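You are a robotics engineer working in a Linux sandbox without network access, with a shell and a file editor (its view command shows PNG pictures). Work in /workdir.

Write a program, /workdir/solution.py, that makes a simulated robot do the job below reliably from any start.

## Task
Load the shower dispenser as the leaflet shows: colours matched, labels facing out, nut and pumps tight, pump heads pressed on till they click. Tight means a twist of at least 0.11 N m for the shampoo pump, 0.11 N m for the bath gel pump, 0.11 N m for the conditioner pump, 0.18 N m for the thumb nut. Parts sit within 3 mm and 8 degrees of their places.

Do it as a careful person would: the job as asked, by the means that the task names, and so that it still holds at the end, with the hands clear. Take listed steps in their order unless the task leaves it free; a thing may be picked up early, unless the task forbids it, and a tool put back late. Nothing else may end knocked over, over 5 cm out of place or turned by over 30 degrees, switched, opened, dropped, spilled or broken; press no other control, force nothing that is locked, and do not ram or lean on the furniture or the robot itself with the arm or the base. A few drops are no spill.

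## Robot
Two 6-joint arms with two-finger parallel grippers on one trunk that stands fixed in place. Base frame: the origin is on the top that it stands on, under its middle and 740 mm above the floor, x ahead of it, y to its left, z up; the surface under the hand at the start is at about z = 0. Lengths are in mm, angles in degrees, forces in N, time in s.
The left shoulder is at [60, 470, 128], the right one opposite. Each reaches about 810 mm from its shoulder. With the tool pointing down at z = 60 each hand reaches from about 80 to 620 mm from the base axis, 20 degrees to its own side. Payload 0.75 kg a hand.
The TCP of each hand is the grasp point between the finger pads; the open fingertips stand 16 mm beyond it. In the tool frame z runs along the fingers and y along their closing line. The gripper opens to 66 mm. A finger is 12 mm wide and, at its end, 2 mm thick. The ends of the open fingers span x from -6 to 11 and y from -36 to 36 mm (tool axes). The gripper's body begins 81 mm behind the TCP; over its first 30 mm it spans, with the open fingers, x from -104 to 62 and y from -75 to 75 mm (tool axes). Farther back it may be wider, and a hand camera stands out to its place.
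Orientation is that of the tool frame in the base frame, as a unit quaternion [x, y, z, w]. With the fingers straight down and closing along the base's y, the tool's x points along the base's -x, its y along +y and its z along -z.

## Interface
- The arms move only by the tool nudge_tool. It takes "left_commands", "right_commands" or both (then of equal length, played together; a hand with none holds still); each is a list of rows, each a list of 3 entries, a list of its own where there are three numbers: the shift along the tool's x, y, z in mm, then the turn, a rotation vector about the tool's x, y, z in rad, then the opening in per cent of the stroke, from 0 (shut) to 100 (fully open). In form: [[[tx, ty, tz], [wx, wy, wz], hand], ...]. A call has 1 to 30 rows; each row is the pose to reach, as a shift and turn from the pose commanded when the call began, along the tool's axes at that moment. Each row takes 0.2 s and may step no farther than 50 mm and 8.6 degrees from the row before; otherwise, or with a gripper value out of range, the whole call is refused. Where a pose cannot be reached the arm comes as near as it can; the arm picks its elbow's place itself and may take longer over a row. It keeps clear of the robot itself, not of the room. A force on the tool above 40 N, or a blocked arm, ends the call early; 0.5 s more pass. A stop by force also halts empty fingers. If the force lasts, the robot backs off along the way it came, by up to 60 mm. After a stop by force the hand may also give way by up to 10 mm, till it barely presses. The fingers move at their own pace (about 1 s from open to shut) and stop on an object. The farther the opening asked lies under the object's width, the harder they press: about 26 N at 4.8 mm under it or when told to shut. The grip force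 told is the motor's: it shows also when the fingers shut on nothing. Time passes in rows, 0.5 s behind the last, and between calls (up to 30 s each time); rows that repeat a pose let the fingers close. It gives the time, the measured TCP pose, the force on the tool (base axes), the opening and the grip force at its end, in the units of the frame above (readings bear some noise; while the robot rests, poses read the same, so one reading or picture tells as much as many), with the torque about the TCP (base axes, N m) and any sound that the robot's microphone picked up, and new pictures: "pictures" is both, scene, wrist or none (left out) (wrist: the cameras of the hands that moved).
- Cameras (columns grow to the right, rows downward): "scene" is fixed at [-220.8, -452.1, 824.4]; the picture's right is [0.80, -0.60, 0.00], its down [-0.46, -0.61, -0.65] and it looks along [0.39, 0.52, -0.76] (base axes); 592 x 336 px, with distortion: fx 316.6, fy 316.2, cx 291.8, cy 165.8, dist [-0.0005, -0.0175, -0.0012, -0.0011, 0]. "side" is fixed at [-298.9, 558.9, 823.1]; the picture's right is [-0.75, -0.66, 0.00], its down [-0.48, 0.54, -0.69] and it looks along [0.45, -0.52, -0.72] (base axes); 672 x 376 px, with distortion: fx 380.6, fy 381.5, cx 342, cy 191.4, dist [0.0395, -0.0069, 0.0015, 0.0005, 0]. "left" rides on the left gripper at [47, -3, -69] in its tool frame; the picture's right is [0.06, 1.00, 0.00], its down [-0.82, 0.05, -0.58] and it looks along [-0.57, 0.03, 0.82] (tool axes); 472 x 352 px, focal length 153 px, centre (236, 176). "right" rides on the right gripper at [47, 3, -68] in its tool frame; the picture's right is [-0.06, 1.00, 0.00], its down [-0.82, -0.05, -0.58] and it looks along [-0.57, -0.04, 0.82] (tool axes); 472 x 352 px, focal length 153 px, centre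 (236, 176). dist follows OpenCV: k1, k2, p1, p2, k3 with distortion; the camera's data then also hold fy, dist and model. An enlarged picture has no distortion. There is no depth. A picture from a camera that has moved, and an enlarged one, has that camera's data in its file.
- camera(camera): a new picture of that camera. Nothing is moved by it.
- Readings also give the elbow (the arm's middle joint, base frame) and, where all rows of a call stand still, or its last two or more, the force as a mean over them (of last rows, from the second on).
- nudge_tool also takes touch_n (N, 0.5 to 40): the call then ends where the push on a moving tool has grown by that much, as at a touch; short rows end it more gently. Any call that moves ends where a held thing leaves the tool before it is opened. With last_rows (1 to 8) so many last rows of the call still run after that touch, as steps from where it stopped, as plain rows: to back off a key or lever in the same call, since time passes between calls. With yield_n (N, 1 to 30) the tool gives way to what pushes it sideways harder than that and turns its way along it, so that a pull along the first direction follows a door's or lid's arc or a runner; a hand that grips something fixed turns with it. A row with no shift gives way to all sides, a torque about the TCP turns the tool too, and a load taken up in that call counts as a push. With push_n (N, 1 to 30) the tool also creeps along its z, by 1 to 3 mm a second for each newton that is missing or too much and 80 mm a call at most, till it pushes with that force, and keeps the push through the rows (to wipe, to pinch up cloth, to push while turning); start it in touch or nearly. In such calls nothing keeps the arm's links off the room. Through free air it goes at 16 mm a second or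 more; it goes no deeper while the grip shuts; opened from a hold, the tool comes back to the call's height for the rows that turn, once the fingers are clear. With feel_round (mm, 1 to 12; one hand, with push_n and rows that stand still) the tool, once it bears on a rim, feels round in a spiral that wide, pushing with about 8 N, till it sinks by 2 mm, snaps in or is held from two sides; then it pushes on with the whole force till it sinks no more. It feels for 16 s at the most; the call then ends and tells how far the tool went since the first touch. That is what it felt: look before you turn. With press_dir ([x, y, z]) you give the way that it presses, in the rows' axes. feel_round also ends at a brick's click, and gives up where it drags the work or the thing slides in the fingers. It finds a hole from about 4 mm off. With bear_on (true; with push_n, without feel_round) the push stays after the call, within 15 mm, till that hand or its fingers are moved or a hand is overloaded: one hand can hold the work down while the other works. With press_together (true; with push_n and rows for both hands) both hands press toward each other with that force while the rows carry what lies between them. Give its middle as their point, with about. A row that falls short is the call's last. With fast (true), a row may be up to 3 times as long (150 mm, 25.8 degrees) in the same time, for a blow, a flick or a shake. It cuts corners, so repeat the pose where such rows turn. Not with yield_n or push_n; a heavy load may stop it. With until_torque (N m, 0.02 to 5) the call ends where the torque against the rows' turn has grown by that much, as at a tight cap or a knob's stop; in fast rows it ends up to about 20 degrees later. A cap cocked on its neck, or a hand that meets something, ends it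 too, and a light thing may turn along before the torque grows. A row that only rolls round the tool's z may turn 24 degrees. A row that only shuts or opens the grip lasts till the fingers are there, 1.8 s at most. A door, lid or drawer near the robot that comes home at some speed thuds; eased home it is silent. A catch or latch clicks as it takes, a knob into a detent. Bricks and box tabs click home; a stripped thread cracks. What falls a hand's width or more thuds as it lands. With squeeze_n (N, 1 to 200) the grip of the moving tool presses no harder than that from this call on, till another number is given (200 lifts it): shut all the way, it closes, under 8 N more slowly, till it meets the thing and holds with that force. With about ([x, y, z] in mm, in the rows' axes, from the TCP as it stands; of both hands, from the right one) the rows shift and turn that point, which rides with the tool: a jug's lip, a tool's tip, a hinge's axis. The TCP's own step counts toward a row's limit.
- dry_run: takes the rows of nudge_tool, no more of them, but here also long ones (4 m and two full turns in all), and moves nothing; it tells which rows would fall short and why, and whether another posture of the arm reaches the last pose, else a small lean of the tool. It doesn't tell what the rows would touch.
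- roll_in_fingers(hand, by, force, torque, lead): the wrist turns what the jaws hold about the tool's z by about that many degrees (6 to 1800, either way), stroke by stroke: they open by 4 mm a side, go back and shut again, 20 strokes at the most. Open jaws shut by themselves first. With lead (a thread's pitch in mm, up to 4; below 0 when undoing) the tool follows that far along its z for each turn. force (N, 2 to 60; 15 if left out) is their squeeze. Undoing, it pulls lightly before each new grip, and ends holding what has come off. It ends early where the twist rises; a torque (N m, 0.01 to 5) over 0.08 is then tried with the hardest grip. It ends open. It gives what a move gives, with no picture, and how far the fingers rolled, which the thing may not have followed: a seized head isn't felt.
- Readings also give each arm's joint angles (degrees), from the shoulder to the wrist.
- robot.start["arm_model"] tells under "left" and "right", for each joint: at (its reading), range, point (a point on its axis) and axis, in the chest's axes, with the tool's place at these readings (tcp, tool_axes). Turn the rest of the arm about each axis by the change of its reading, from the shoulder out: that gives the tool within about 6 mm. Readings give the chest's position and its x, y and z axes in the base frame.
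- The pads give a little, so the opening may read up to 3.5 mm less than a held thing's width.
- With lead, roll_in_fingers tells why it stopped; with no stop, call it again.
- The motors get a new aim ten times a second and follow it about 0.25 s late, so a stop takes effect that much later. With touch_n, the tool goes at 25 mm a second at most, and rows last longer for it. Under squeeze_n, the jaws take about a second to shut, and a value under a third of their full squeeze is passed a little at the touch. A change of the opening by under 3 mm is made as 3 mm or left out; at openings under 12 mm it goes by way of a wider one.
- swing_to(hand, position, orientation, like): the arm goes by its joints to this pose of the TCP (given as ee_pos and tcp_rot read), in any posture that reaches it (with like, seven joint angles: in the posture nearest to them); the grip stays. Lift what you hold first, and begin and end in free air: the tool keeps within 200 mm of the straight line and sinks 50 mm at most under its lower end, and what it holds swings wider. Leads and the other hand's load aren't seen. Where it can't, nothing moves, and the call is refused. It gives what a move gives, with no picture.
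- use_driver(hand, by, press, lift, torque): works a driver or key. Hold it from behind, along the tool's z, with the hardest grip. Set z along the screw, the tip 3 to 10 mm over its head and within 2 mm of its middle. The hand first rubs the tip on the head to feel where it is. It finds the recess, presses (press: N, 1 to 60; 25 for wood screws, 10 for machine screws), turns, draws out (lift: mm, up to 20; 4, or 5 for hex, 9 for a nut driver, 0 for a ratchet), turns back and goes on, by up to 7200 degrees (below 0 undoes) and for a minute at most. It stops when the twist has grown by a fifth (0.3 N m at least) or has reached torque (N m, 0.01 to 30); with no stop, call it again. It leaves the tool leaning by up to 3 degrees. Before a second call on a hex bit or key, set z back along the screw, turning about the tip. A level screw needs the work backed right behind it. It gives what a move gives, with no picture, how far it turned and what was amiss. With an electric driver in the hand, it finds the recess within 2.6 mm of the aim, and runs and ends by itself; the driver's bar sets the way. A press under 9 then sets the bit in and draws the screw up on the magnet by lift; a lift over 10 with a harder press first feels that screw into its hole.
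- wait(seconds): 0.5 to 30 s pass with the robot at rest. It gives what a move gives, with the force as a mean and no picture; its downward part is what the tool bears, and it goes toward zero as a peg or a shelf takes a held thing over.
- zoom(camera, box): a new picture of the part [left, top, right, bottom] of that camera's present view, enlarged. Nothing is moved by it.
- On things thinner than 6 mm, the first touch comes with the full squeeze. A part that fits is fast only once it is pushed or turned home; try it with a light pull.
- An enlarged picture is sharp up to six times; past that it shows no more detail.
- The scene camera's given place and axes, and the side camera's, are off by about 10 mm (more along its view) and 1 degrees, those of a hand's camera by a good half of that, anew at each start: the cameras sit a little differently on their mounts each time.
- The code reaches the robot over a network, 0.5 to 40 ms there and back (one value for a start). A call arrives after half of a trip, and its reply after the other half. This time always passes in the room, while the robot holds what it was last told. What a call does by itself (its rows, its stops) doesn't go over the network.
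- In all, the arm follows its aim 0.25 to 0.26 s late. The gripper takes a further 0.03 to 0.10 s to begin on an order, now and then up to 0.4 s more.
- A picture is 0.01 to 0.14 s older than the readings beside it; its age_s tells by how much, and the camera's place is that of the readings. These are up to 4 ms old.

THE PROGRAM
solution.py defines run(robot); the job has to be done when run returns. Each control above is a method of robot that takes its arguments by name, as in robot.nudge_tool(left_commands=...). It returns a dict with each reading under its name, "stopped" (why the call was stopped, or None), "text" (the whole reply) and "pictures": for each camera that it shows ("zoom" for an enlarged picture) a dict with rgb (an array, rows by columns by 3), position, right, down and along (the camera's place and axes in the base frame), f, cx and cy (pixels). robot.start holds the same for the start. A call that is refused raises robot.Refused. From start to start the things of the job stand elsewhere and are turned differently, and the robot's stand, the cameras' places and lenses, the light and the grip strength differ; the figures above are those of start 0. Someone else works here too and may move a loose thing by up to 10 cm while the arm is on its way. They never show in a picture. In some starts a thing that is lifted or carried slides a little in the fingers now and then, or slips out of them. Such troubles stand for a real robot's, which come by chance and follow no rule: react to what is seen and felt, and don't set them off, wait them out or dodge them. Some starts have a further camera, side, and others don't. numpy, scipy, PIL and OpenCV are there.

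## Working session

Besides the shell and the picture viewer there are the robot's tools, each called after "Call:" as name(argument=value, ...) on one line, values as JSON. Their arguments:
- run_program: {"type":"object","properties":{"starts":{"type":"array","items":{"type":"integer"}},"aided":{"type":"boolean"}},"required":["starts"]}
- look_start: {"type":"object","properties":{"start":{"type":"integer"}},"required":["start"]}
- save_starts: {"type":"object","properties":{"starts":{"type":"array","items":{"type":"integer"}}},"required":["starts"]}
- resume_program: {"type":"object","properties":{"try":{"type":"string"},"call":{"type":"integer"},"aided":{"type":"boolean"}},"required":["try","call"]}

Start 0 reads:
time_s: 0.0
left_ee_pos: [297.6, 191.0, 268.7]
left_tcp_rot: [0.002, 1.0, 0.006, -0.004]
left_ft_force: [-0.7, 0.1, 1.0]
left_torque: [-0.01, -0.02, 0.01]
left_opening: 65.9
left_gripper_force: 0.1
left_joint angles: [49.6, 2.5, 0.0, 79.2, -0.1, 99.2, 49.4]
left_elbow: [106.9, 415.1, 425.0]
right_ee_pos: [329.2, -126.1, 268.0]
right_tcp_rot: [-0.003, 1.0, -0.006, -0.005]
right_ft_force: [-0.3, 1.2, -0.9]
right_torque: [0.05, -0.04, -0.05]
right_opening: 65.9
right_gripper_force: 0.0
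right_joint angles: [51.9, 17.9, 0.0, 58.1, 0.0, 105.0, 51.6]
right_elbow: [152.1, -353.1, 395.0]
chest position: [-0.0, 0.0, 128.0]
chest axes: [[1.0, 0.0004, 0.0], [-0.0004, 1.0, 0.0], [0.0, 0.0, 1.0]]
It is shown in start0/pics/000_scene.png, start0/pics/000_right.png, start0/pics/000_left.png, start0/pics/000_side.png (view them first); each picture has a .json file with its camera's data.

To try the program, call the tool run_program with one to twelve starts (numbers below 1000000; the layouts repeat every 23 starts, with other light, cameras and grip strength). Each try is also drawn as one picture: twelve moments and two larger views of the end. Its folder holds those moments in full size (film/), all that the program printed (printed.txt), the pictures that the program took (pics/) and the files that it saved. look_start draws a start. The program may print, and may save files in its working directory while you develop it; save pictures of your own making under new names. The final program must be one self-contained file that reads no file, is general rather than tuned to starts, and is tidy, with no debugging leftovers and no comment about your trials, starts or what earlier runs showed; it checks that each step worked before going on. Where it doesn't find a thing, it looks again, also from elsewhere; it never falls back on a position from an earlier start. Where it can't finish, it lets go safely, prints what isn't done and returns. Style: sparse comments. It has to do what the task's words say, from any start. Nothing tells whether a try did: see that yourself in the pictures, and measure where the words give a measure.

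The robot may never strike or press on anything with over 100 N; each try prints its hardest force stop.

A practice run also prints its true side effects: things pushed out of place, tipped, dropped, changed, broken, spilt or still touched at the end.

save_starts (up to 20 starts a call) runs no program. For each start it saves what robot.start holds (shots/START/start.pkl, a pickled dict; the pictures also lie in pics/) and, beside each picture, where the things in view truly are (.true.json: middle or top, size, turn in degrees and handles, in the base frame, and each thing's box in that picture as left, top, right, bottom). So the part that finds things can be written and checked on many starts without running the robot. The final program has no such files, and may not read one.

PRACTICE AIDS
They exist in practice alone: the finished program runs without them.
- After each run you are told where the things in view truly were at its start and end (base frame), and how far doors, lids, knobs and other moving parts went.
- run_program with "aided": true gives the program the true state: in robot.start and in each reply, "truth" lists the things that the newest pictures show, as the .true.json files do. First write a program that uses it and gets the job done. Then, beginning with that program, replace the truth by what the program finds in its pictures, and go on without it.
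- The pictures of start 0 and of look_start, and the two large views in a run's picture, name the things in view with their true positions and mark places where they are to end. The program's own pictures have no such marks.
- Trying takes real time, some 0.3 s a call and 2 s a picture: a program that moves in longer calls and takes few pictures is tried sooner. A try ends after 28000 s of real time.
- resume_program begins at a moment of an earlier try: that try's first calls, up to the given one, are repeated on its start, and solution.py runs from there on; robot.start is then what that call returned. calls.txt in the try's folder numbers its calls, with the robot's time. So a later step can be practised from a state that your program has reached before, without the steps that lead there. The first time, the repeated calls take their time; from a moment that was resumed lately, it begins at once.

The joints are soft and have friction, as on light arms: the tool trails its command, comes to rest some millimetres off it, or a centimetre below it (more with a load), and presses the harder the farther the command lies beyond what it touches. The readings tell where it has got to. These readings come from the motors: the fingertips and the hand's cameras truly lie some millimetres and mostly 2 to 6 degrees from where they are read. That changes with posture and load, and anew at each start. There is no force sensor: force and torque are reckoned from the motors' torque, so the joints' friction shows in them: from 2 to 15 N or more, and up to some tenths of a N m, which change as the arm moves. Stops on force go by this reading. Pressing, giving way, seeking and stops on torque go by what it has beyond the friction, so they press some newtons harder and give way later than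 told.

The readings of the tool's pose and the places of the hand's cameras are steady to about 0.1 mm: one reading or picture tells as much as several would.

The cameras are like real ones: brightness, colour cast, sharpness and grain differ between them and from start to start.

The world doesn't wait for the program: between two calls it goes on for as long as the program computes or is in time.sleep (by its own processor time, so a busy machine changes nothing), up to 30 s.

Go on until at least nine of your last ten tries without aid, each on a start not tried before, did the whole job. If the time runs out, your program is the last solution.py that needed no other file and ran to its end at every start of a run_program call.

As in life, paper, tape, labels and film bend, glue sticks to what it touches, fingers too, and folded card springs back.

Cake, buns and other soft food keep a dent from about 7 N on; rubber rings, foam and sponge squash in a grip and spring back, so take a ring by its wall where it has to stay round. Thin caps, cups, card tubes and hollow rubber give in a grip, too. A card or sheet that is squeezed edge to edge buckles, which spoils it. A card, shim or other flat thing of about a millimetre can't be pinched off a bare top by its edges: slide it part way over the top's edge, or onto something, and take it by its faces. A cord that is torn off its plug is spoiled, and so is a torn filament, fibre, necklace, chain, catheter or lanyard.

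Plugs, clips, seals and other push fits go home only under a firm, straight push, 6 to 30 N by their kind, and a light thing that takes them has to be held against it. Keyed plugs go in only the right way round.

```bash
cd /workdir; ls -laR . | head -50; cat start0/pics/*.json; nproc; free -g; python3 -V
```

```text
.:
total 16
drwxr-xr-x  4 agent agent 4096 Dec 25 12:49 .
drwxr-xr-x 22 root  root  4096 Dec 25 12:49 ..
drwxr-xr-x  2 agent agent 4096 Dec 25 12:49 pics
drwxr-xr-x  3 agent agent 4096 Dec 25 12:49 start0

./pics:
total 8
drwxr-xr-x 2 agent agent 4096 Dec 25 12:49 .
drwxr-xr-x 4 agent agent 4096 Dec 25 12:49 ..

./start0:
total 12
drwxr-xr-x 3 agent agent 4096 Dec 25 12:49 .
drwxr-xr-x 4 agent agent 4096 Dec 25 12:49 ..
drwxr-xr-x 2 agent agent 4096 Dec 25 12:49 pics

./start0/pics:
total 1132
drwxr-xr-x 2 agent agent   4096 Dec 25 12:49 .
drwxr-xr-x 3 agent agent   4096 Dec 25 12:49 ..
-rw-r--r-- 1 agent agent    195 Jan  1  1970 000_left.json
-rw-r--r-- 1 agent agent 222607 Jan  1  1970 000_left.png
-rw-r--r-- 1 agent agent    198 Jan  1  1970 000_right.json
-rw-r--r-- 1 agent agent 208108 Jan  1  1970 000_right.png
-rw-r--r-- 1 agent agent    276 Jan  1  1970 000_scene.json
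-rw-r--r-- 1 agent agent 316459 Jan  1  1970 000_scene.png
-rw-r--r-- 1 agent agent    275 Jan  1  1970 000_side.json
-rw-r--r-- 1 agent agent 379964 Jan  1  1970 000_side.png
{"position": [251.7, 187.4, 337.5], "right": [-0.0575, 0.9983, 0.0122], "down": [0.8211, 0.0404, 0.5692], "along": [0.5677, 0.0427, -0.8221], "f": 152.6, "cx": 236.0, "cy": 176.0, "age_s": 0.031}{"position": [283.4, -122.3, 337.3], "right": [0.0521, 0.9986, -0.0133], "down": [0.8225, -0.0354, 0.5677], "along": [0.5665, -0.0406, -0.8231], "f": 152.6, "cx": 236.0, "cy": 176.0, "age_s": 0.055}{"position": [-220.8, -452.1, 824.4], "right": [0.7998, -0.6003, 0.0], "down": [-0.4567, -0.6085, -0.649], "along": [0.3896, 0.519, -0.7608], "f": 316.6, "cx": 291.8, "cy": 165.8, "fy": 316.2, "dist": [-0.0005, -0.0175, -0.0012, -0.0011, 0], "model": "radial", "age_s": 0.084}{"position": [-298.9, 558.9, 823.1], "right": [-0.7521, -0.6591, 0.0], "down": [-0.4776, 0.5449, -0.6892], "along": [0.4542, -0.5183, -0.7246], "f": 380.6, "cx": 342.0, "cy": 191.4, "fy": 381.5, "dist": [0.0395, -0.0069, 0.0015, 0.0005, 0], "model": "radial", "age_s": 0.087}2
               total        used        free      shared  buff/cache   available
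Mem:               3           0           3           0           0           3
Swap:              0           0           0
Python 3.13.15
```

View /workdir/start0/pics/000_scene.png

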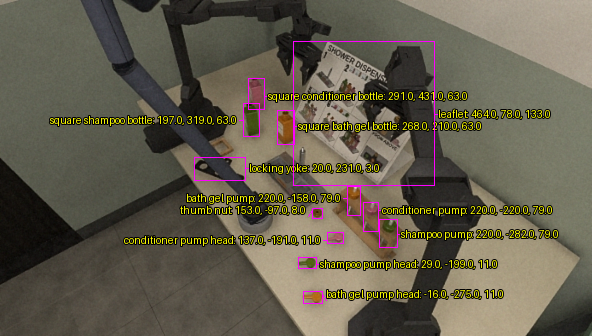

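View /workdir/start0/pics/000_right.png

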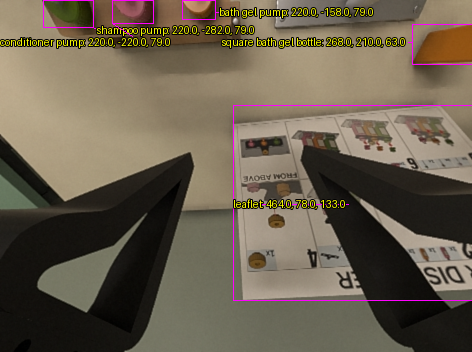

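View /workdir/start0/pics/000_left.png

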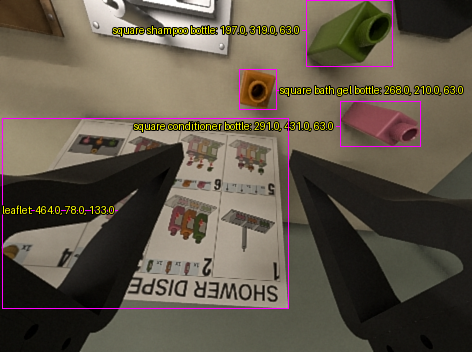

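View /workdir/start0/pics/000_side.png

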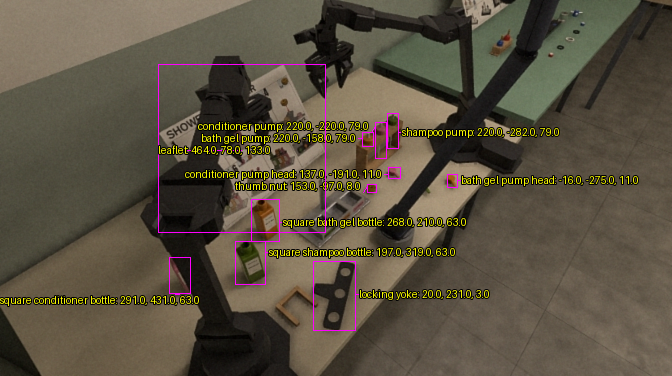

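Call:
save_starts(starts=[0,1,2,3,4,5,6,7,8,9,10,11,12,13,14,15,16,17,18,19])

```text
shots/0: start.pkl, pics/000_scene.true.json, pics/000_right.true.json, pics/000_left.true.json, pics/000_side.true.json
shots/1: start.pkl, pics/000_scene.true.json, pics/000_right.true.json, pics/000_left.true.json, pics/000_side.true.json
shots/2: start.pkl, pics/000_scene.true.json, pics/000_right.true.json, pics/000_left.true.json, pics/000_side.true.json
shots/3: start.pkl, pics/000_scene.true.json, pics/000_right.true.json, pics/000_left.true.json, pics/000_side.true.json
shots/4: start.pkl, pics/000_scene.true.json, pics/000_right.true.json, pics/000_left.true.json, pics/000_side.true.json
shots/5: start.pkl, pics/000_scene.true.json, pics/000_right.true.json, pics/000_left.true.json, pics/000_side.true.json
shots/6: start.pkl, pics/000_scene.true.json, pics/000_right.true.json, pics/000_left.true.json, pics/000_side.true.json
shots/7: start.pkl, pics/000_scene.true.json, pics/000_right.true.json, pics/000_left.true.json, pics/000_side.true.json
shots/8: start.pkl, pics/000_scene.true.json, pics/000_right.true.json, pics/000_left.true.json, pics/000_side.true.json
shots/9: start.pkl, pics/000_scene.true.json, pics/000_right.true.json, pics/000_left.true.json, pics/000_side.true.json
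shots/10: start.pkl, pics/000_scene.true.json, pics/000_right.true.json, pics/000_left.true.json, pics/000_side.true.json
shots/11: start.pkl, pics/000_scene.true.json, pics/000_right.true.json, pics/000_left.true.json, pics/000_side.true.json
shots/12: start.pkl, pics/000_scene.true.json, pics/000_right.true.json, pics/000_left.true.json, pics/000_side.true.json
shots/13: start.pkl, pics/000_scene.true.json, pics/000_right.true.json, pics/000_left.true.json, pics/000_side.true.json
shots/14: start.pkl, pics/000_scene.true.json, pics/000_right.true.json, pics/000_left.true.json, pics/000_side.true.json
shots/15: start.pkl, pics/000_scene.true.json, pics/000_right.true.json, pics/000_left.true.json, pics/000_side.true.json
shots/16: start.pkl, pics/000_scene.true.json, pics/000_right.true.json, pics/000_left.true.json, pics/000_side.true.json
shots/17: start.pkl, pics/000_scene.true.json, pics/000_right.true.json, pics/000_left.true.json, pics/000_side.true.json
shots/18: start.pkl, pics/000_scene.true.json, pics/000_right.true.json, pics/000_left.true.json, pics/000_side.true.json
shots/19: start.pkl, pics/000_scene.true.json, pics/000_right.true.json, pics/000_left.true.json, pics/000_side.true.json
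```

Call:
save_starts(starts=[20,21,22,23,24,25])

```text
shots/20: start.pkl, pics/000_scene.true.json, pics/000_right.true.json, pics/000_left.true.json, pics/000_side.true.json
shots/21: start.pkl, pics/000_scene.true.json, pics/000_right.true.json, pics/000_left.true.json, pics/000_side.true.json
shots/22: start.pkl, pics/000_scene.true.json, pics/000_right.true.json, pics/000_left.true.json, pics/000_side.true.json
shots/23: start.pkl, pics/000_scene.true.json, pics/000_right.true.json, pics/000_left.true.json, pics/000_side.true.json
shots/24: start.pkl, pics/000_scene.true.json, pics/000_right.true.json, pics/000_left.true.json, pics/000_side.true.json
shots/25: start.pkl, pics/000_scene.true.json, pics/000_right.true.json, pics/000_left.true.json, pics/000_side.true.json
```

```bash
cd /workdir; ls shots/0 shots/0/pics; cat shots/0/pics/000_scene.true.json; echo; cat shots/0/pics/000_left.true.json; echo; python3 -c "
import pickle
s=pickle.load(open('shots/0/start.pkl','rb'))
for k,v in s.items():
    if k=='pictures':
        for c,p in v.items():
            print(c,{a:(b.shape if a=='rgb' else b) for a,b in p.items()})
    else: print(k,':',v)
"; pip list 2>/dev/null
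```

```text
shots/0:
pics
start.pkl

shots/0/pics:
000_left.json
000_left.png
000_left.true.json
000_right.json
000_right.png
000_right.true.json
000_scene.json
000_scene.png
000_scene.true.json
000_side.json
000_side.png
000_side.true.json
{"time_s": 0.0, "things": [{"name": "square shampoo bottle", "centre": [197.0, 319.0, 63.0], "size": [42.0, 42.0, 126.0], "yaw": -106.0, "tilt": 0, "foot_top_z": [0.0, 126.0], "box": [243, 103, 259, 136]}, {"name": "square bath gel bottle", "centre": [268.0, 210.0, 63.0], "size": [42.0, 42.0, 126.0], "yaw": -94.0, "tilt": 0, "foot_top_z": [0.0, 126.0], "box": [277, 110, 294, 144]}, {"name": "square conditioner bottle", "centre": [291.0, 431.0, 63.0], "size": [42.0, 42.0, 126.0], "yaw": -105.0, "tilt": 0, "foot_top_z": [0.0, 126.0], "box": [248, 78, 264, 109]}, {"name": "locking yoke", "centre": [20.0, 231.0, 3.0], "size": [176.0, 84.0, 5.0], "yaw": -62.0, "tilt": 0, "foot_top_z": [0.0, 5.0], "box": [194, 157, 245, 180]}, {"name": "thumb nut", "centre": [153.0, -97.0, 8.0], "size": [27.0, 27.0, 15.0], "yaw": -104.0, "tilt": 0, "foot_top_z": [0.0, 15.0], "box": [312, 208, 322, 218]}, {"name": "shampoo pump", "centre": [220.0, -282.0, 79.0], "size": [31.0, 31.0, 138.0], "yaw": -90.0, "tilt": 0, "foot_top_z": [10.0, 148.0], "box": [379, 219, 397, 247]}, {"name": "bath gel pump", "centre": [220.0, -158.0, 79.0], "size": [31.0, 31.0, 138.0], "yaw": -90.0, "tilt": 0, "foot_top_z": [10.0, 148.0], "box": [347, 186, 360, 215]}, {"name": "conditioner pump", "centre": [220.0, -220.0, 79.0], "size": [31.0, 31.0, 138.0], "yaw": -90.0, "tilt": 0, "foot_top_z": [10.0, 148.0], "box": [363, 202, 378, 231]}, {"name": "shampoo pump head", "centre": [29.0, -199.0, 11.0], "size": [25.0, 46.0, 21.0], "yaw": -122.0, "tilt": 0, "foot_top_z": [0.0, 21.0], "box":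 [298, 257, 316, 268]}, {"name": "bath gel pump head", "centre": [-16.0, -275.0, 11.0], "size": [25.0, 46.0, 21.0], "yaw": -129.0, "tilt": 0, "foot_top_z": [0.0, 21.0], "box": [303, 291, 322, 303]}, {"name": "conditioner pump head", "centre": [137.0, -191.0, 11.0], "size": [25.0, 46.0, 21.0], "yaw": -110.0, "tilt": 0, "foot_top_z": [0.0, 21.0], "box": [327, 232, 343, 243]}, {"name": "leaflet", "centre": [464.0, 78.0, 133.0], "size": [420.0, 193.0, 265.0], "yaw": -88.0, "tilt": 0, "foot_top_z": [0.0, 265.0], "box": [293, 41, 434, 185]}]}
{"time_s": 0.0, "things": [{"name": "square shampoo bottle", "centre": [197.0, 319.0, 63.0], "size": [42.0, 42.0, 126.0], "yaw": -106.0, "tilt": 0, "foot_top_z": [0.0, 126.0], "box": [306, 0, 392, 66]}, {"name": "square bath gel bottle", "centre": [268.0, 210.0, 63.0], "size": [42.0, 42.0, 126.0], "yaw": -94.0, "tilt": 0, "foot_top_z": [0.0, 126.0], "box": [239, 69, 276, 109]}, {"name": "square conditioner bottle", "centre": [291.0, 431.0, 63.0], "size": [42.0, 42.0, 126.0], "yaw": -105.0, "tilt": 0, "foot_top_z": [0.0, 126.0], "box": [340, 101, 420, 146]}, {"name": "locking yoke", "centre": [20.0, 231.0, 3.0], "size": [176.0, 84.0, 5.0], "yaw": -62.0, "tilt": 0, "foot_top_z": [0.0, 5.0]}, {"name": "thumb nut", "centre": [153.0, -97.0, 8.0], "size": [27.0, 27.0, 15.0], "yaw": -104.0, "tilt": 0, "foot_top_z": [0.0, 15.0]}, {"name": "shampoo pump", "centre": [220.0, -282.0, 79.0], "size": [31.0, 31.0, 138.0], "yaw": -90.0, "tilt": 0, "foot_top_z": [10.0, 148.0]}, {"name": "bath gel pump", "centre": [220.0, -158.0, 79.0], "size": [31.0, 31.0, 138.0], "yaw": -90.0, "tilt": 0, "foot_top_z": [10.0, 148.0]}, {"name": "conditioner pump", "centre": [220.0, -220.0, 79.0], "size": [31.0, 31.0, 138.0], "yaw": -90.0, "tilt": 0, "foot_top_z": [10.0, 148.0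]}, {"name": "shampoo pump head", "centre": [29.0, -199.0, 11.0], "size": [25.0, 46.0, 21.0], "yaw": -122.0, "tilt": 0, "foot_top_z": [0.0, 21.0]}, {"name": "bath gel pump head", "centre": [-16.0, -275.0, 11.0], "size": [25.0, 46.0, 21.0], "yaw": -129.0, "tilt": 0, "foot_top_z": [0.0, 21.0]}, {"name": "conditioner pump head", "centre": [137.0, -191.0, 11.0], "size": [25.0, 46.0, 21.0], "yaw": -110.0, "tilt": 0, "foot_top_z": [0.0, 21.0]}, {"name": "leaflet", "centre": [464.0, 78.0, 133.0], "size": [420.0, 193.0, 265.0], "yaw": -88.0, "tilt": 0, "foot_top_z": [0.0, 265.0], "box": [2, 118, 288, 308]}]}
stopped : None
text : time_s: 0.0
left_ee_pos: [297.6, 191.0, 268.7]
left_tcp_rot: [0.002, 1.0, 0.006, -0.004]
left_ft_force: [-0.7, 0.1, 1.0]
left_torque: [-0.01, -0.02, 0.01]
left_opening: 65.9
left_gripper_force: 0.1
left_joint angles: [49.6, 2.5, 0.0, 79.2, -0.1, 99.2, 49.4]
left_elbow: [106.9, 415.1, 425.0]
right_ee_pos: [329.2, -126.1, 268.0]
right_tcp_rot: [-0.003, 1.0, -0.006, -0.005]
right_ft_force: [-0.3, 1.2, -0.9]
right_torque: [0.05, -0.04, -0.05]
right_opening: 65.9
right_gripper_force: 0.0
right_joint angles: [51.9, 17.9, 0.0, 58.1, 0.0, 105.0, 51.6]
right_elbow: [152.1, -353.1, 395.0]
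chest position: [-0.0, 0.0, 128.0]
chest axes: [[1.0, 0.0004, 0.0], [-0.0004, 1.0, 0.0], [0.0, 0.0, 1.0]]
time_s : 0.0
left_ee_pos : [297.6, 191.0, 268.7]
left_tcp_rot : [0.002, 1.0, 0.006, -0.004]
left_ft_force : [-0.7, 0.1, 1.0]
left_torque : [-0.01, -0.02, 0.01]
left_opening : 65.9
left_gripper_force : 0.1
left_joint angles : [49.6, 2.5, 0.0, 79.2, -0.1, 99.2, 49.4]
left_elbow : [106.9, 415.1, 425.0]
right_ee_pos : [329.2, -126.1, 268.0]
right_tcp_rot : [-0.003, 1.0, -0.006, -0.005]
right_ft_force : [-0.3, 1.2, -0.9]
right_torque : [0.05, -0.04, -0.05]
right_opening : 65.9
right_gripper_force : 0.0
right_joint angles : [51.9, 17.9, 0.0, 58.1, 0.0, 105.0, 51.6]
right_elbow : [152.1, -353.1, 395.0]
chest position : [-0.0, 0.0, 128.0]
chest axes : [[1.0, 0.0004, 0.0], [-0.0004, 1.0, 0.0], [0.0, 0.0, 1.0]]
scene {'position': array([-220.8, -452.1,  824.4]), 'right': array([ 0.7998, -0.6003,  0.    ]), 'down': array([-0.4567, -0.6085, -0.649 ]), 'along': array([ 0.3896,  0.519 , -0.7608]), 'f': 316.6, 'cx': 291.8, 'cy': 165.8, 'fy': 316.2, 'dist': array([-0.0005, -0.0175, -0.0012, -0.0011,  0.    ]), 'model': 'radial', 'age_s': 0.084, 'rgb': (336, 592, 3)}
right {'position': array([ 283.4, -122.3,  337.3]), 'right': array([ 0.0521,  0.9986, -0.0133]), 'down': array([ 0.8225, -0.0354,  0.5677]), 'along': array([ 0.5665, -0.0406, -0.8231]), 'f': 152.6, 'cx': 236.0, 'cy': 176.0, 'age_s': 0.055, 'rgb': (352, 472, 3)}
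left {'position': array([251.7, 187.4, 337.5]), 'right': array([-0.0575,  0.9983,  0.0122]), 'down': array([0.8211, 0.0404, 0.5692]), 'along': array([ 0.5677,  0.0427, -0.8221]), 'f': 152.6, 'cx': 236.0, 'cy': 176.0, 'age_s': 0.031, 'rgb': (352, 472, 3)}
side {'position': array([-298.9,  558.9,  823.1]), 'right': array([-0.7521, -0.6591,  0.    ]), 'down': array([-0.4776,  0.5449, -0.6892]), 'along': array([ 0.4542, -0.5183, -0.7246]), 'f': 380.6, 'cx': 342.0, 'cy': 191.4, 'fy': 381.5, 'dist': array([ 0.0395, -0.0069,  0.0015,  0.0005,  0.    ]), 'model': 'radial', 'age_s': 0.087, 'rgb': (376, 672, 3)}
arm_model : {'left': {'at': [49.63, 2.52, 0.0, 79.15, -0.05, 99.17, 49.38], 'range': [[-175.0, 175.0], [-104.0, 70.0], [0.0, 0.0], [2.0, 178.0], [-175.0, 175.0], [-105.0, 126.0], [-175.0, 175.0]], 'point': [[60.0, 470.0, -48.0], [60.0, 470.0, 0.0], [60.0, 470.0, 0.0], [107.1, 414.6, 297.1], [235.3, 263.8, 326.1], [299.4, 188.5, 340.6], [298.4, 189.7, 235.8]], 'axis': [[0.0, 0.0, -1.0], [0.7619, 0.6477, 0.0], [0.0, 0.0, 0.0], [0.7619, 0.6477, 0.0], [-0.6409, 0.7538, -0.1448], [0.7618, 0.6478, 0.0009], [0.0089, -0.0118, 0.9999]], 'slides': [False, False, False, False, False, False, False], 'tcp': [297.7, 190.8, 140.8], 'tool_axes': [[-1.0, 0.0033, 0.0081], [0.0034, 0.9999, 0.0117], [-0.0081, 0.0118, -0.9999]]}, 'right': {'at': [51.94, 17.9, 0.0, 58.08, 0.04, 104.99, 51.56], 'range': [[-175.0, 175.0], [-104.0, 70.0], [0.0, 0.0], [2.0, 178.0], [-175.0, 175.0], [-105.0, 126.0], [-175.0, 175.0]], 'point': [[60.0, -470.0, -48.0], [60.0, -470.0, 0.0], [60.0, -470.0, 0.0], [151.8, -352.8, 267.2], [271.4, -200.0, 315.7], [331.2, -123.6, 339.9], [330.1, -125.0, 235.2]], 'axis': [[0.0, 0.0, 1.0], [-0.7873, 0.6165, 0.0], [0.0, 0.0, 0.0], [-0.7873, 0.6165, 0.0], [0.5981, 0.7639, 0.2423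], [-0.7874, 0.6164, 0.0006], [-0.0109, -0.0129, -0.9999]], 'slides': [False, False, False, False, False, False, False], 'tcp': [329.1, -126.2, 140.2], 'tool_axes': [[-0.9999, -0.006, 0.0102], [-0.0061, 0.9999, -0.0128], [-0.0101, -0.0129, -0.9999]]}}
```

```bash
cd /workdir; python3 -c "
import numpy, scipy, cv2, PIL; print(numpy.__version__, scipy.__version__, cv2.__version__, PIL.__version__)
try:
    import matplotlib; print(matplotlib.__version__)
except Exception as e: print(e)
try:
    import torch; print(torch.__version__)
except Exception as e: print(e)
try:
    import sklearn; print(sklearn.__version__)
except Exception as e: print(e)
"; which gcc g++ cc clang
python3 - <<'E'
import json,glob
for s in range(26):
    t=json.load(open(f'/workdir/shots/{s}/pics/000_scene.true.json'))['things']
    print(s,' | '.join(f"{x['name'].replace('square ','').replace('conditioner','C').replace('shampoo','S').replace('bath gel','G').replace('bottle','b').replace('pump head','h').replace('pump','p').replace('locking ','').replace('thumb ','')} {int(x['centre'][0])},{int(x['centre'][1])},{int(x['centre'][2])} {int(x['yaw'])}" for x in t))
    print('    ',[tuple(int(v) for v in x['size']) for x in t])
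E
```

```text
2.3.5 1.16.1 4.12.0 12.3.0
No module named 'matplotlib'
No module named 'torch'
No module named 'sklearn'
0 S b 197,319,63 -106 | G b 268,210,63 -94 | C b 291,431,63 -105 | yoke 20,231,3 -62 | nut 153,-97,8 -104 | S p 220,-282,79 -90 | G p 220,-158,79 -90 | C p 220,-220,79 -90 | S h 29,-199,11 -122 | G h -16,-275,11 -129 | C h 137,-191,11 -110 | leaflet 464,78,133 -88
     [(42, 42, 126), (42, 42, 126), (42, 42, 126), (176, 84, 5), (27, 27, 15), (31, 31, 138), (31, 31, 138), (31, 31, 138), (25, 46, 21), (25, 46, 21), (25, 46, 21), (420, 193, 265)]
1 S b 191,221,63 -109 | G b 259,119,63 -99 | C b 303,280,63 -105 | yoke 53,175,17 -95 | nut 27,-285,8 -60 | S p 220,-382,79 -90 | G p 220,-258,79 -90 | C p 220,-320,79 -90 | S h 136,-288,11 -71 | G h 138,-361,11 -57 | C h -4,-159,11 -117
     [(42, 42, 126), (42, 42, 126), (42, 42, 126), (176, 84, 5), (27, 27, 15), (31, 31, 138), (31, 31, 138), (31, 31, 138), (25, 46, 21), (25, 46, 21), (25, 46, 21)]
2 S b 246,212,63 -74 | G b 287,-3,63 -66 | C b 166,327,63 -100 | yoke 5,183,13 -99 | nut -4,-245,8 -60 | S p 220,-382,79 -90 | G p 220,-258,79 -90 | C p 220,-320,79 -90 | S h 9,-192,11 -96 | G h 91,-352,11 -92 | C h -10,-108,11 -88
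     [(42, 42, 126), (42, 42, 126), (42, 42, 126), (176, 84, 5), (27, 27, 15), (31, 31, 138), (31, 31, 138), (31, 31, 138), (25, 46, 21), (25, 46, 21), (25, 46, 21)]
3 S b 152,173,63 -119 | G b 226,123,63 -98 | C b 163,255,63 -66 | yoke 50,251,16 -84 | nut 69,-159,8 -102 | S p 220,-382,79 -90 | G p 220,-258,79 -90 | C p 220,-320,79 -90 | S h 76,-323,11 -93 | G h 149,-317,11 -95 | C h 149,-263,11 -91
     [(42, 42, 126), (42, 42, 126), (42, 42, 126), (176, 84, 5), (27, 27, 15), (31, 31, 138), (31, 31, 138), (31, 31, 138), (25, 46, 21), (25, 46, 21), (25, 46, 21)]
4 S b 302,197,63 -95 | G b 179,120,63 -82 | C b 215,323,63 -94 | yoke 63,221,17 -64 | nut 60,-104,8 -63 | S p 220,-382,79 -90 | G p 220,-258,79 -90 | C p 220,-320,79 -90 | S h 91,-293,11 -69 | G h 5,-343,11 -61 | C h 125,-193,11 -118 | leaflet 457,-84,133 -75
     [(42, 42, 126), (42, 42, 126), (42, 42, 126), (176, 84, 5), (27, 27, 15), (31, 31, 138), (31, 31, 138), (31, 31, 138), (25, 46, 21), (25, 46, 21), (25, 46, 21), (420, 193, 265)]
5 S b 285,351,63 -50 | G b 190,245,63 -75 | C b 199,399,63 -47 | yoke 62,183,3 -88 | nut 11,-143,8 -107 | S p 220,-282,79 -90 | G p 220,-158,79 -90 | C p 220,-220,79 -90 | S h 135,-214,11 -60 | G h 45,-199,11 -68 | C h 90,-84,11 -58 | leaflet 429,-74,133 -73
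     [(42, 42, 126), (42, 42, 126), (42, 42, 126), (176, 84, 5), (27, 27, 15), (31, 31, 138), (31, 31, 138), (31, 31, 138), (25, 46, 21), (25, 46, 21), (25, 46, 21), (420, 193, 265)]
6 S b 132,347,63 -57 | G b 188,240,63 -116 | C b 311,335,63 -89 | yoke 25,191,3 -63 | nut -4,-151,8 -122 | S p 220,-282,79 -90 | G p 220,-158,79 -90 | C p 220,-220,79 -90 | S h 147,-191,11 -72 | G h 133,-278,11 -99 | C h 130,-97,11 -116 | leaflet 475,59,133 -81
     [(42, 42, 126), (42, 42, 126), (42, 42, 126), (176, 84, 5), (27, 27, 15), (31, 31, 138), (31, 31, 138), (31, 31, 138), (25, 46, 21), (25, 46, 21), (25, 46, 21), (420, 193, 265)]
7 S b 182,196,63 -72 | G b 111,126,63 -88 | C b 262,213,63 -81 | yoke -6,184,11 -94 | nut 4,-117,8 -92 | S p 220,-382,79 -90 | G p 220,-258,79 -90 | C p 220,-320,79 -90 | S h 38,-187,11 -95 | G h 12,-285,11 -95 | C h 46,-235,11 -97
     [(42, 42, 126), (42, 42, 126), (42, 42, 126), (176, 84, 5), (27, 27, 15), (31, 31, 138), (31, 31, 138), (31, 31, 138), (25, 46, 21), (25, 46, 21), (25, 46, 21)]
8 S b 328,130,63 -69 | G b 190,172,63 -89 | C b 140,246,63 -50 | yoke 36,170,17 -92 | nut -1,-255,8 -75 | S p 220,-382,79 -90 | G p 220,-258,79 -90 | C p 220,-320,79 -90 | S h 96,-314,11 -122 | G h 22,-308,11 -100 | C h 29,-160,11 -111 | leaflet 470,-109,133 -90
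     [(42, 42, 126), (42, 42, 126), (42, 42, 126), (176, 84, 5), (27, 27, 15), (31, 31, 138), (31, 31, 138), (31, 31, 138), (25, 46, 21), (25, 46, 21), (25, 46, 21), (420, 193, 265)]
9 S b 244,281,63 -104 | G b 271,191,63 -98 | C b 176,387,63 -57 | yoke 106,265,13 -89 | nut 23,-94,8 -68 | S p 220,-332,79 -90 | G p 220,-208,79 -90 | C p 220,-270,79 -90 | S h 74,-260,11 -83 | G h -27,-329,11 -89 | C h 23,-151,11 -81 | leaflet 429,1,133 -95
     [(42, 42, 126), (42, 42, 126), (42, 42, 126), (176, 84, 5), (27, 27, 15), (31, 31, 138), (31, 31, 138), (31, 31, 138), (25, 46, 21), (25, 46, 21), (25, 46, 21), (420, 193, 265)]
10 S b 98,-320,63 116 | G b -29,-128,63 75 | C b -5,-273,63 124 | yoke 231,-340,17 82 | nut 318,40,8 126 | S p 80,282,79 90 | G p 80,158,79 90 | C p 80,220,79 90 | S h 246,96,11 82 | G h 167,251,11 88 | C h 204,152,11 84
     [(42, 42, 126), (42, 42, 126), (42, 42, 126), (176, 84, 5), (27, 27, 15), (31, 31, 138), (31, 31, 138), (31, 31, 138), (25, 46, 21), (25, 46, 21), (25, 46, 21)]
11 S b 320,107,63 -66 | G b 354,-1,63 -65 | C b 197,278,63 -55 | yoke 77,168,16 -92 | nut -3,-98,8 -114 | S p 220,-382,79 -90 | G p 220,-258,79 -90 | C p 220,-320,79 -90 | S h -9,-255,11 -52 | G h 90,-319,11 -60 | C h 158,-274,11 -89
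     [(42, 42, 126), (42, 42, 126), (42, 42, 126), (176, 84, 5), (27, 27, 15), (31, 31, 138), (31, 31, 138), (31, 31, 138), (25, 46, 21), (25, 46, 21), (25, 46, 21)]
12 S b 171,228,63 -86 | G b 212,142,63 -111 | C b 317,335,63 -79 | yoke 50,246,18 -75 | nut 5,-165,8 -100 | S p 220,-382,79 -90 | G p 220,-258,79 -90 | C p 220,-320,79 -90 | S h 31,-299,11 -127 | G h 146,-304,11 -105 | C h 99,-225,11 -94
     [(42, 42, 126), (42, 42, 126), (42, 42, 126), (176, 84, 5), (27, 27, 15), (31, 31, 138), (31, 31, 138), (31, 31, 138), (25, 46, 21), (25, 46, 21), (25, 46, 21)]
13 S b 236,226,63 -101 | G b 172,128,63 -71 | C b 190,344,63 -116 | yoke 55,218,17 -82 | nut 52,-86,8 -74 | S p 220,-382,79 -90 | G p 220,-258,79 -90 | C p 220,-320,79 -90 | S h 17,-329,11 -103 | G h 127,-295,11 -126 | C h 118,-186,11 -122 | leaflet 468,75,133 -70
     [(42, 42, 126), (42, 42, 126), (42, 42, 126), (176, 84, 5), (27, 27, 15), (31, 31, 138), (31, 31, 138), (31, 31, 138), (25, 46, 21), (25, 46, 21), (25, 46, 21), (420, 193, 265)]
14 S b 160,238,63 -100 | G b 214,164,63 -113 | C b 70,331,63 -89 | yoke 60,182,17 -91 | nut 80,-158,8 -61 | S p 220,-382,79 -90 | G p 220,-258,79 -90 | C p 220,-320,79 -90 | S h 10,-322,11 -118 | G h 90,-350,11 -94 | C h -1,-120,11 -102 | leaflet 433,-107,133 -75
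     [(42, 42, 126), (42, 42, 126), (42, 42, 126), (176, 84, 5), (27, 27, 15), (31, 31, 138), (31, 31, 138), (31, 31, 138), (25, 46, 21), (25, 46, 21), (25, 46, 21), (420, 193, 265)]
15 S b 221,209,63 -74 | G b 169,136,63 -99 | C b 100,309,63 -53 | yoke 78,170,16 -89 | nut 149,-201,8 -65 | S p 220,-382,79 -90 | G p 220,-258,79 -90 | C p 220,-320,79 -90 | S h 133,-301,11 -91 | G h 13,-285,11 -78 | C h -4,-233,11 -94
     [(42, 42, 126), (42, 42, 126), (42, 42, 126), (176, 84, 5), (27, 27, 15), (31, 31, 138), (31, 31, 138), (31, 31, 138), (25, 46, 21), (25, 46, 21), (25, 46, 21)]
16 S b 204,233,63 -100 | G b 239,117,63 -108 | C b 276,273,63 -97 | yoke 104,207,13 -92 | nut 153,-202,8 -66 | S p 220,-382,79 -90 | G p 220,-258,79 -90 | C p 220,-320,79 -90 | S h 41,-196,11 -79 | G h 25,-291,11 -68 | C h 65,-109,11 -119 | leaflet 441,0,133 -101
     [(42, 42, 126), (42, 42, 126), (42, 42, 126), (176, 84, 5), (27, 27, 15), (31, 31, 138), (31, 31, 138), (31, 31, 138), (25, 46, 21), (25, 46, 21), (25, 46, 21), (420, 193, 265)]
17 S b 166,202,63 -89 | G b 189,120,63 -127 | C b 147,305,63 -55 | yoke 7,172,13 -79 | nut 30,-100,8 -122 | S p 220,-382,79 -90 | G p 220,-258,79 -90 | C p 220,-320,79 -90 | S h 15,-218,11 -120 | G h 111,-337,11 -115 | C h 151,-233,11 -90 | leaflet 478,47,133 -74
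     [(42, 42, 126), (42, 42, 126), (42, 42, 126), (176, 84, 5), (27, 27, 15), (31, 31, 138), (31, 31, 138), (31, 31, 138), (25, 46, 21), (25, 46, 21), (25, 46, 21), (420, 193, 265)]
18 S b 235,226,63 -107 | G b 225,156,63 -84 | C b 142,316,63 -108 | yoke 134,179,3 -89 | nut 25,-207,8 -64 | S p 220,-382,79 -90 | G p 220,-258,79 -90 | C p 220,-320,79 -90 | S h 2,-303,11 -88 | G h 95,-325,11 -73 | C h 134,-251,11 -90 | leaflet 418,-155,133 -80
     [(42, 42, 126), (42, 42, 126), (42, 42, 126), (176, 84, 5), (27, 27, 15), (31, 31, 138), (31, 31, 138), (31, 31, 138), (25, 46, 21), (25, 46, 21), (25, 46, 21), (420, 193, 265)]
19 S b 296,248,63 -69 | G b 262,148,63 -116 | C b 168,234,63 -74 | yoke -20,211,3 -90 | nut 82,-149,8 -114 | S p 220,-382,79 -90 | G p 220,-258,79 -90 | C p 220,-320,79 -90 | S h 103,-335,11 -88 | G h -3,-253,11 -86 | C h 111,-236,11 -94 | leaflet 511,-126,133 -85
     [(42, 42, 126), (42, 42, 126), (42, 42, 126), (176, 84, 5), (27, 27, 15), (31, 31, 138), (31, 31, 138), (31, 31, 138), (25, 46, 21), (25, 46, 21), (25, 46, 21), (420, 193, 265)]
20 S b 294,165,63 -89 | G b 208,141,63 -123 | C b 167,325,63 -123 | yoke 108,167,11 -93 | nut 33,-141,8 -86 | S p 220,-382,79 -90 | G p 220,-258,79 -90 | C p 220,-320,79 -90 | S h -8,-273,11 -96 | G h 65,-293,11 -110 | C h 68,-212,11 -113
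     [(42, 42, 126), (42, 42, 126), (42, 42, 126), (176, 84, 5), (27, 27, 15), (31, 31, 138), (31, 31, 138), (31, 31, 138), (25, 46, 21), (25, 46, 21), (25, 46, 21)]
21 S b 140,301,63 -82 | G b 267,227,63 -69 | C b 250,345,63 -113 | yoke 13,192,3 -71 | nut 79,-46,8 -120 | S p 220,-282,79 -90 | G p 220,-158,79 -90 | C p 220,-220,79 -90 | S h 43,-209,11 -84 | G h -18,-152,11 -77 | C h 108,-111,11 -91 | leaflet 469,159,133 -87
     [(42, 42, 126), (42, 42, 126), (42, 42, 126), (176, 84, 5), (27, 27, 15), (31, 31, 138), (31, 31, 138), (31, 31, 138), (25, 46, 21), (25, 46, 21), (25, 46, 21), (420, 193, 265)]
22 S b 149,283,63 -77 | G b 201,202,63 -103 | C b 252,396,63 -86 | yoke 17,247,19 -71 | nut 159,-148,8 -103 | S p 220,-332,79 -90 | G p 220,-208,79 -90 | C p 220,-270,79 -90 | S h 66,-126,11 -54 | G h 86,-352,11 -84 | C h 66,-220,11 -68 | leaflet 443,12,133 -109
     [(42, 42, 126), (42, 42, 126), (42, 42, 126), (176, 84, 5), (27, 27, 15), (31, 31, 138), (31, 31, 138), (31, 31, 138), (25, 46, 21), (25, 46, 21), (25, 46, 21), (420, 193, 265)]
23 S b 197,318,63 -106 | G b 268,210,63 -94 | C b 291,431,63 -105 | yoke 20,231,3 -62 | nut 153,-98,8 -104 | S p 220,-282,79 -90 | G p 220,-158,79 -90 | C p 220,-220,79 -90 | S h 28,-199,11 -122 | G h -16,-275,11 -129 | C h 137,-191,11 -110 | leaflet 464,78,133 -88
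     [(42, 42, 126), (42, 42, 126), (42, 42, 126), (176, 84, 5), (27, 27, 15), (31, 31, 138), (31, 31, 138), (31, 31, 138), (25, 46, 21), (25, 46, 21), (25, 46, 21), (420, 193, 265)]
24 S b 191,221,63 -109 | G b 259,119,63 -99 | C b 303,280,63 -105 | yoke 53,175,17 -95 | nut 27,-285,8 -60 | S p 220,-382,79 -90 | G p 220,-258,79 -90 | C p 220,-320,79 -90 | S h 136,-288,11 -71 | G h 138,-361,11 -57 | C h -4,-159,11 -117 | leaflet 456,-58,133 -82
     [(42, 42, 126), (42, 42, 126), (42, 42, 126), (176, 84, 5), (27, 27, 15), (31, 31, 138), (31, 31, 138), (31, 31, 138), (25, 46, 21), (25, 46, 21), (25, 46, 21), (420, 193, 265)]
25 S b 246,212,63 -74 | G b 287,-3,63 -66 | C b 166,327,63 -100 | yoke 5,183,13 -99 | nut -4,-245,8 -60 | S p 220,-382,79 -90 | G p 220,-258,79 -90 | C p 220,-320,79 -90 | S h 9,-192,11 -96 | G h 91,-352,11 -92 | C h -10,-108,11 -88
     [(42, 42, 126), (42, 42, 126), (42, 42, 126), (176, 84, 5), (27, 27, 15), (31, 31, 138), (31, 31, 138), (31, 31, 138), (25, 46, 21), (25, 46, 21), (25, 46, 21)]which: no gcc in (/usr/local/sbin:/usr/local/bin:/usr/sbin:/usr/bin:/sbin:/bin)
which: no g++ in (/usr/local/sbin:/usr/local/bin:/usr/sbin:/usr/bin:/sbin:/bin)
which: no cc in (/usr/local/sbin:/usr/local/bin:/usr/sbin:/usr/bin:/sbin:/bin)
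which: no clang in (/usr/local/sbin:/usr/local/bin:/usr/sbin:/usr/bin:/sbin:/bin)
```

```bash
cd /workdir; mkdir -p tmp; python3 - <<'E'
import pickle,cv2,numpy as np
ims=[]
for s in range(12):
    d=pickle.load(open(f'shots/{s}/start.pkl','rb'))
    ims.append(cv2.resize(d['pictures']['scene']['rgb'],(592,336)))
    print(s,list(d['pictures']),d['pictures']['scene']['rgb'].shape,d['pictures']['scene']['position'],d['pictures']['left']['rgb'].shape,d['pictures']['left']['f'],d['left_ee_pos'],d['right_ee_pos'],d['chest position'])
g=np.vstack([np.hstack(ims[i*3:i*3+3]) for i in range(4)])
cv2.imwrite('tmp/a.png',g[...,::-1])
E
```

```text
0 ['scene', 'right', 'left', 'side'] (336, 592, 3) [-220.8 -452.1  824.4] (352, 472, 3) 152.6 [297.6, 191.0, 268.7] [329.2, -126.1, 268.0] [-0.0, 0.0, 128.0]
1 ['scene', 'right', 'left', 'side'] (336, 592, 3) [-168.7 -446.2  986.2] (352, 472, 3) 152.6 [396.6, 469.6, 290.7] [313.9, -430.9, 295.8] [-0.1, 0.1, 127.9]
2 ['scene', 'right', 'left', 'side'] (336, 592, 3) [-310.3 -473.2  870.6] (352, 472, 3) 152.6 [300.6, 469.6, 325.1] [278.8, -311.7, 352.5] [0.1, 0.1, 128.1]
3 ['scene', 'right', 'left', 'side'] (336, 592, 3) [-241.2  567.   924.1] (352, 472, 3) 152.6 [396.3, 469.6, 293.0] [356.0, -402.1, 298.2] [-0.1, 0.0, 128.0]
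4 ['scene', 'right', 'left', 'side'] (336, 592, 3) [-361.2  501.7  685.5] (352, 472, 3) 152.6 [283.6, 50.1, 268.0] [309.3, -281.5, 291.7] [0.1, 0.2, 128.0]
5 ['scene', 'right', 'left', 'side'] (336, 592, 3) [-487.6  448.3 1168.7] (352, 472, 3) 152.6 [296.1, 193.3, 269.1] [277.3, -79.5, 298.8] [-0.1, 0.1, 128.0]
6 ['scene', 'right', 'left', 'side'] (336, 592, 3) [-274.5 -524.8  630.2] (352, 472, 3) 152.6 [259.1, 127.1, 300.1] [337.8, -102.9, 268.1] [0.0, -0.0, 128.1]
7 ['scene', 'right', 'left', 'side'] (336, 592, 3) [-355.2 -386.5  950.4] (352, 472, 3) 152.6 [396.6, 469.6, 264.6] [292.9, -395.7, 270.3] [0.0, -0.1, 128.1]
8 ['scene', 'right', 'left', 'side'] (336, 592, 3) [-384.1 -467.5  868.1] (352, 472, 3) 152.6 [396.4, 470.8, 264.7] [340.1, -428.7, 270.2] [0.2, -0.1, 127.9]
9 ['scene', 'right', 'left', 'side'] (336, 592, 3) [-540.2 -551.2  684.5] (352, 472, 3) 152.6 [327.4, 132.8, 268.0] [396.5, -470.0, 262.2] [-0.0, -0.0, 128.0]
10 ['scene', 'right', 'left', 'side'] (336, 592, 3) [ 640.6 -562.6  743.9] (352, 472, 3) 152.6 [282.1, 60.3, 267.8] [282.2, -213.1, 299.4] [-0.1, -0.1, 128.0]
11 ['scene', 'right', 'left', 'side'] (336, 592, 3) [-382.4  599.3  778.4] (352, 472, 3) 152.6 [300.4, 470.3, 324.8] [265.8, -323.6, 349.9] [0.0, 0.0, 128.1]
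```

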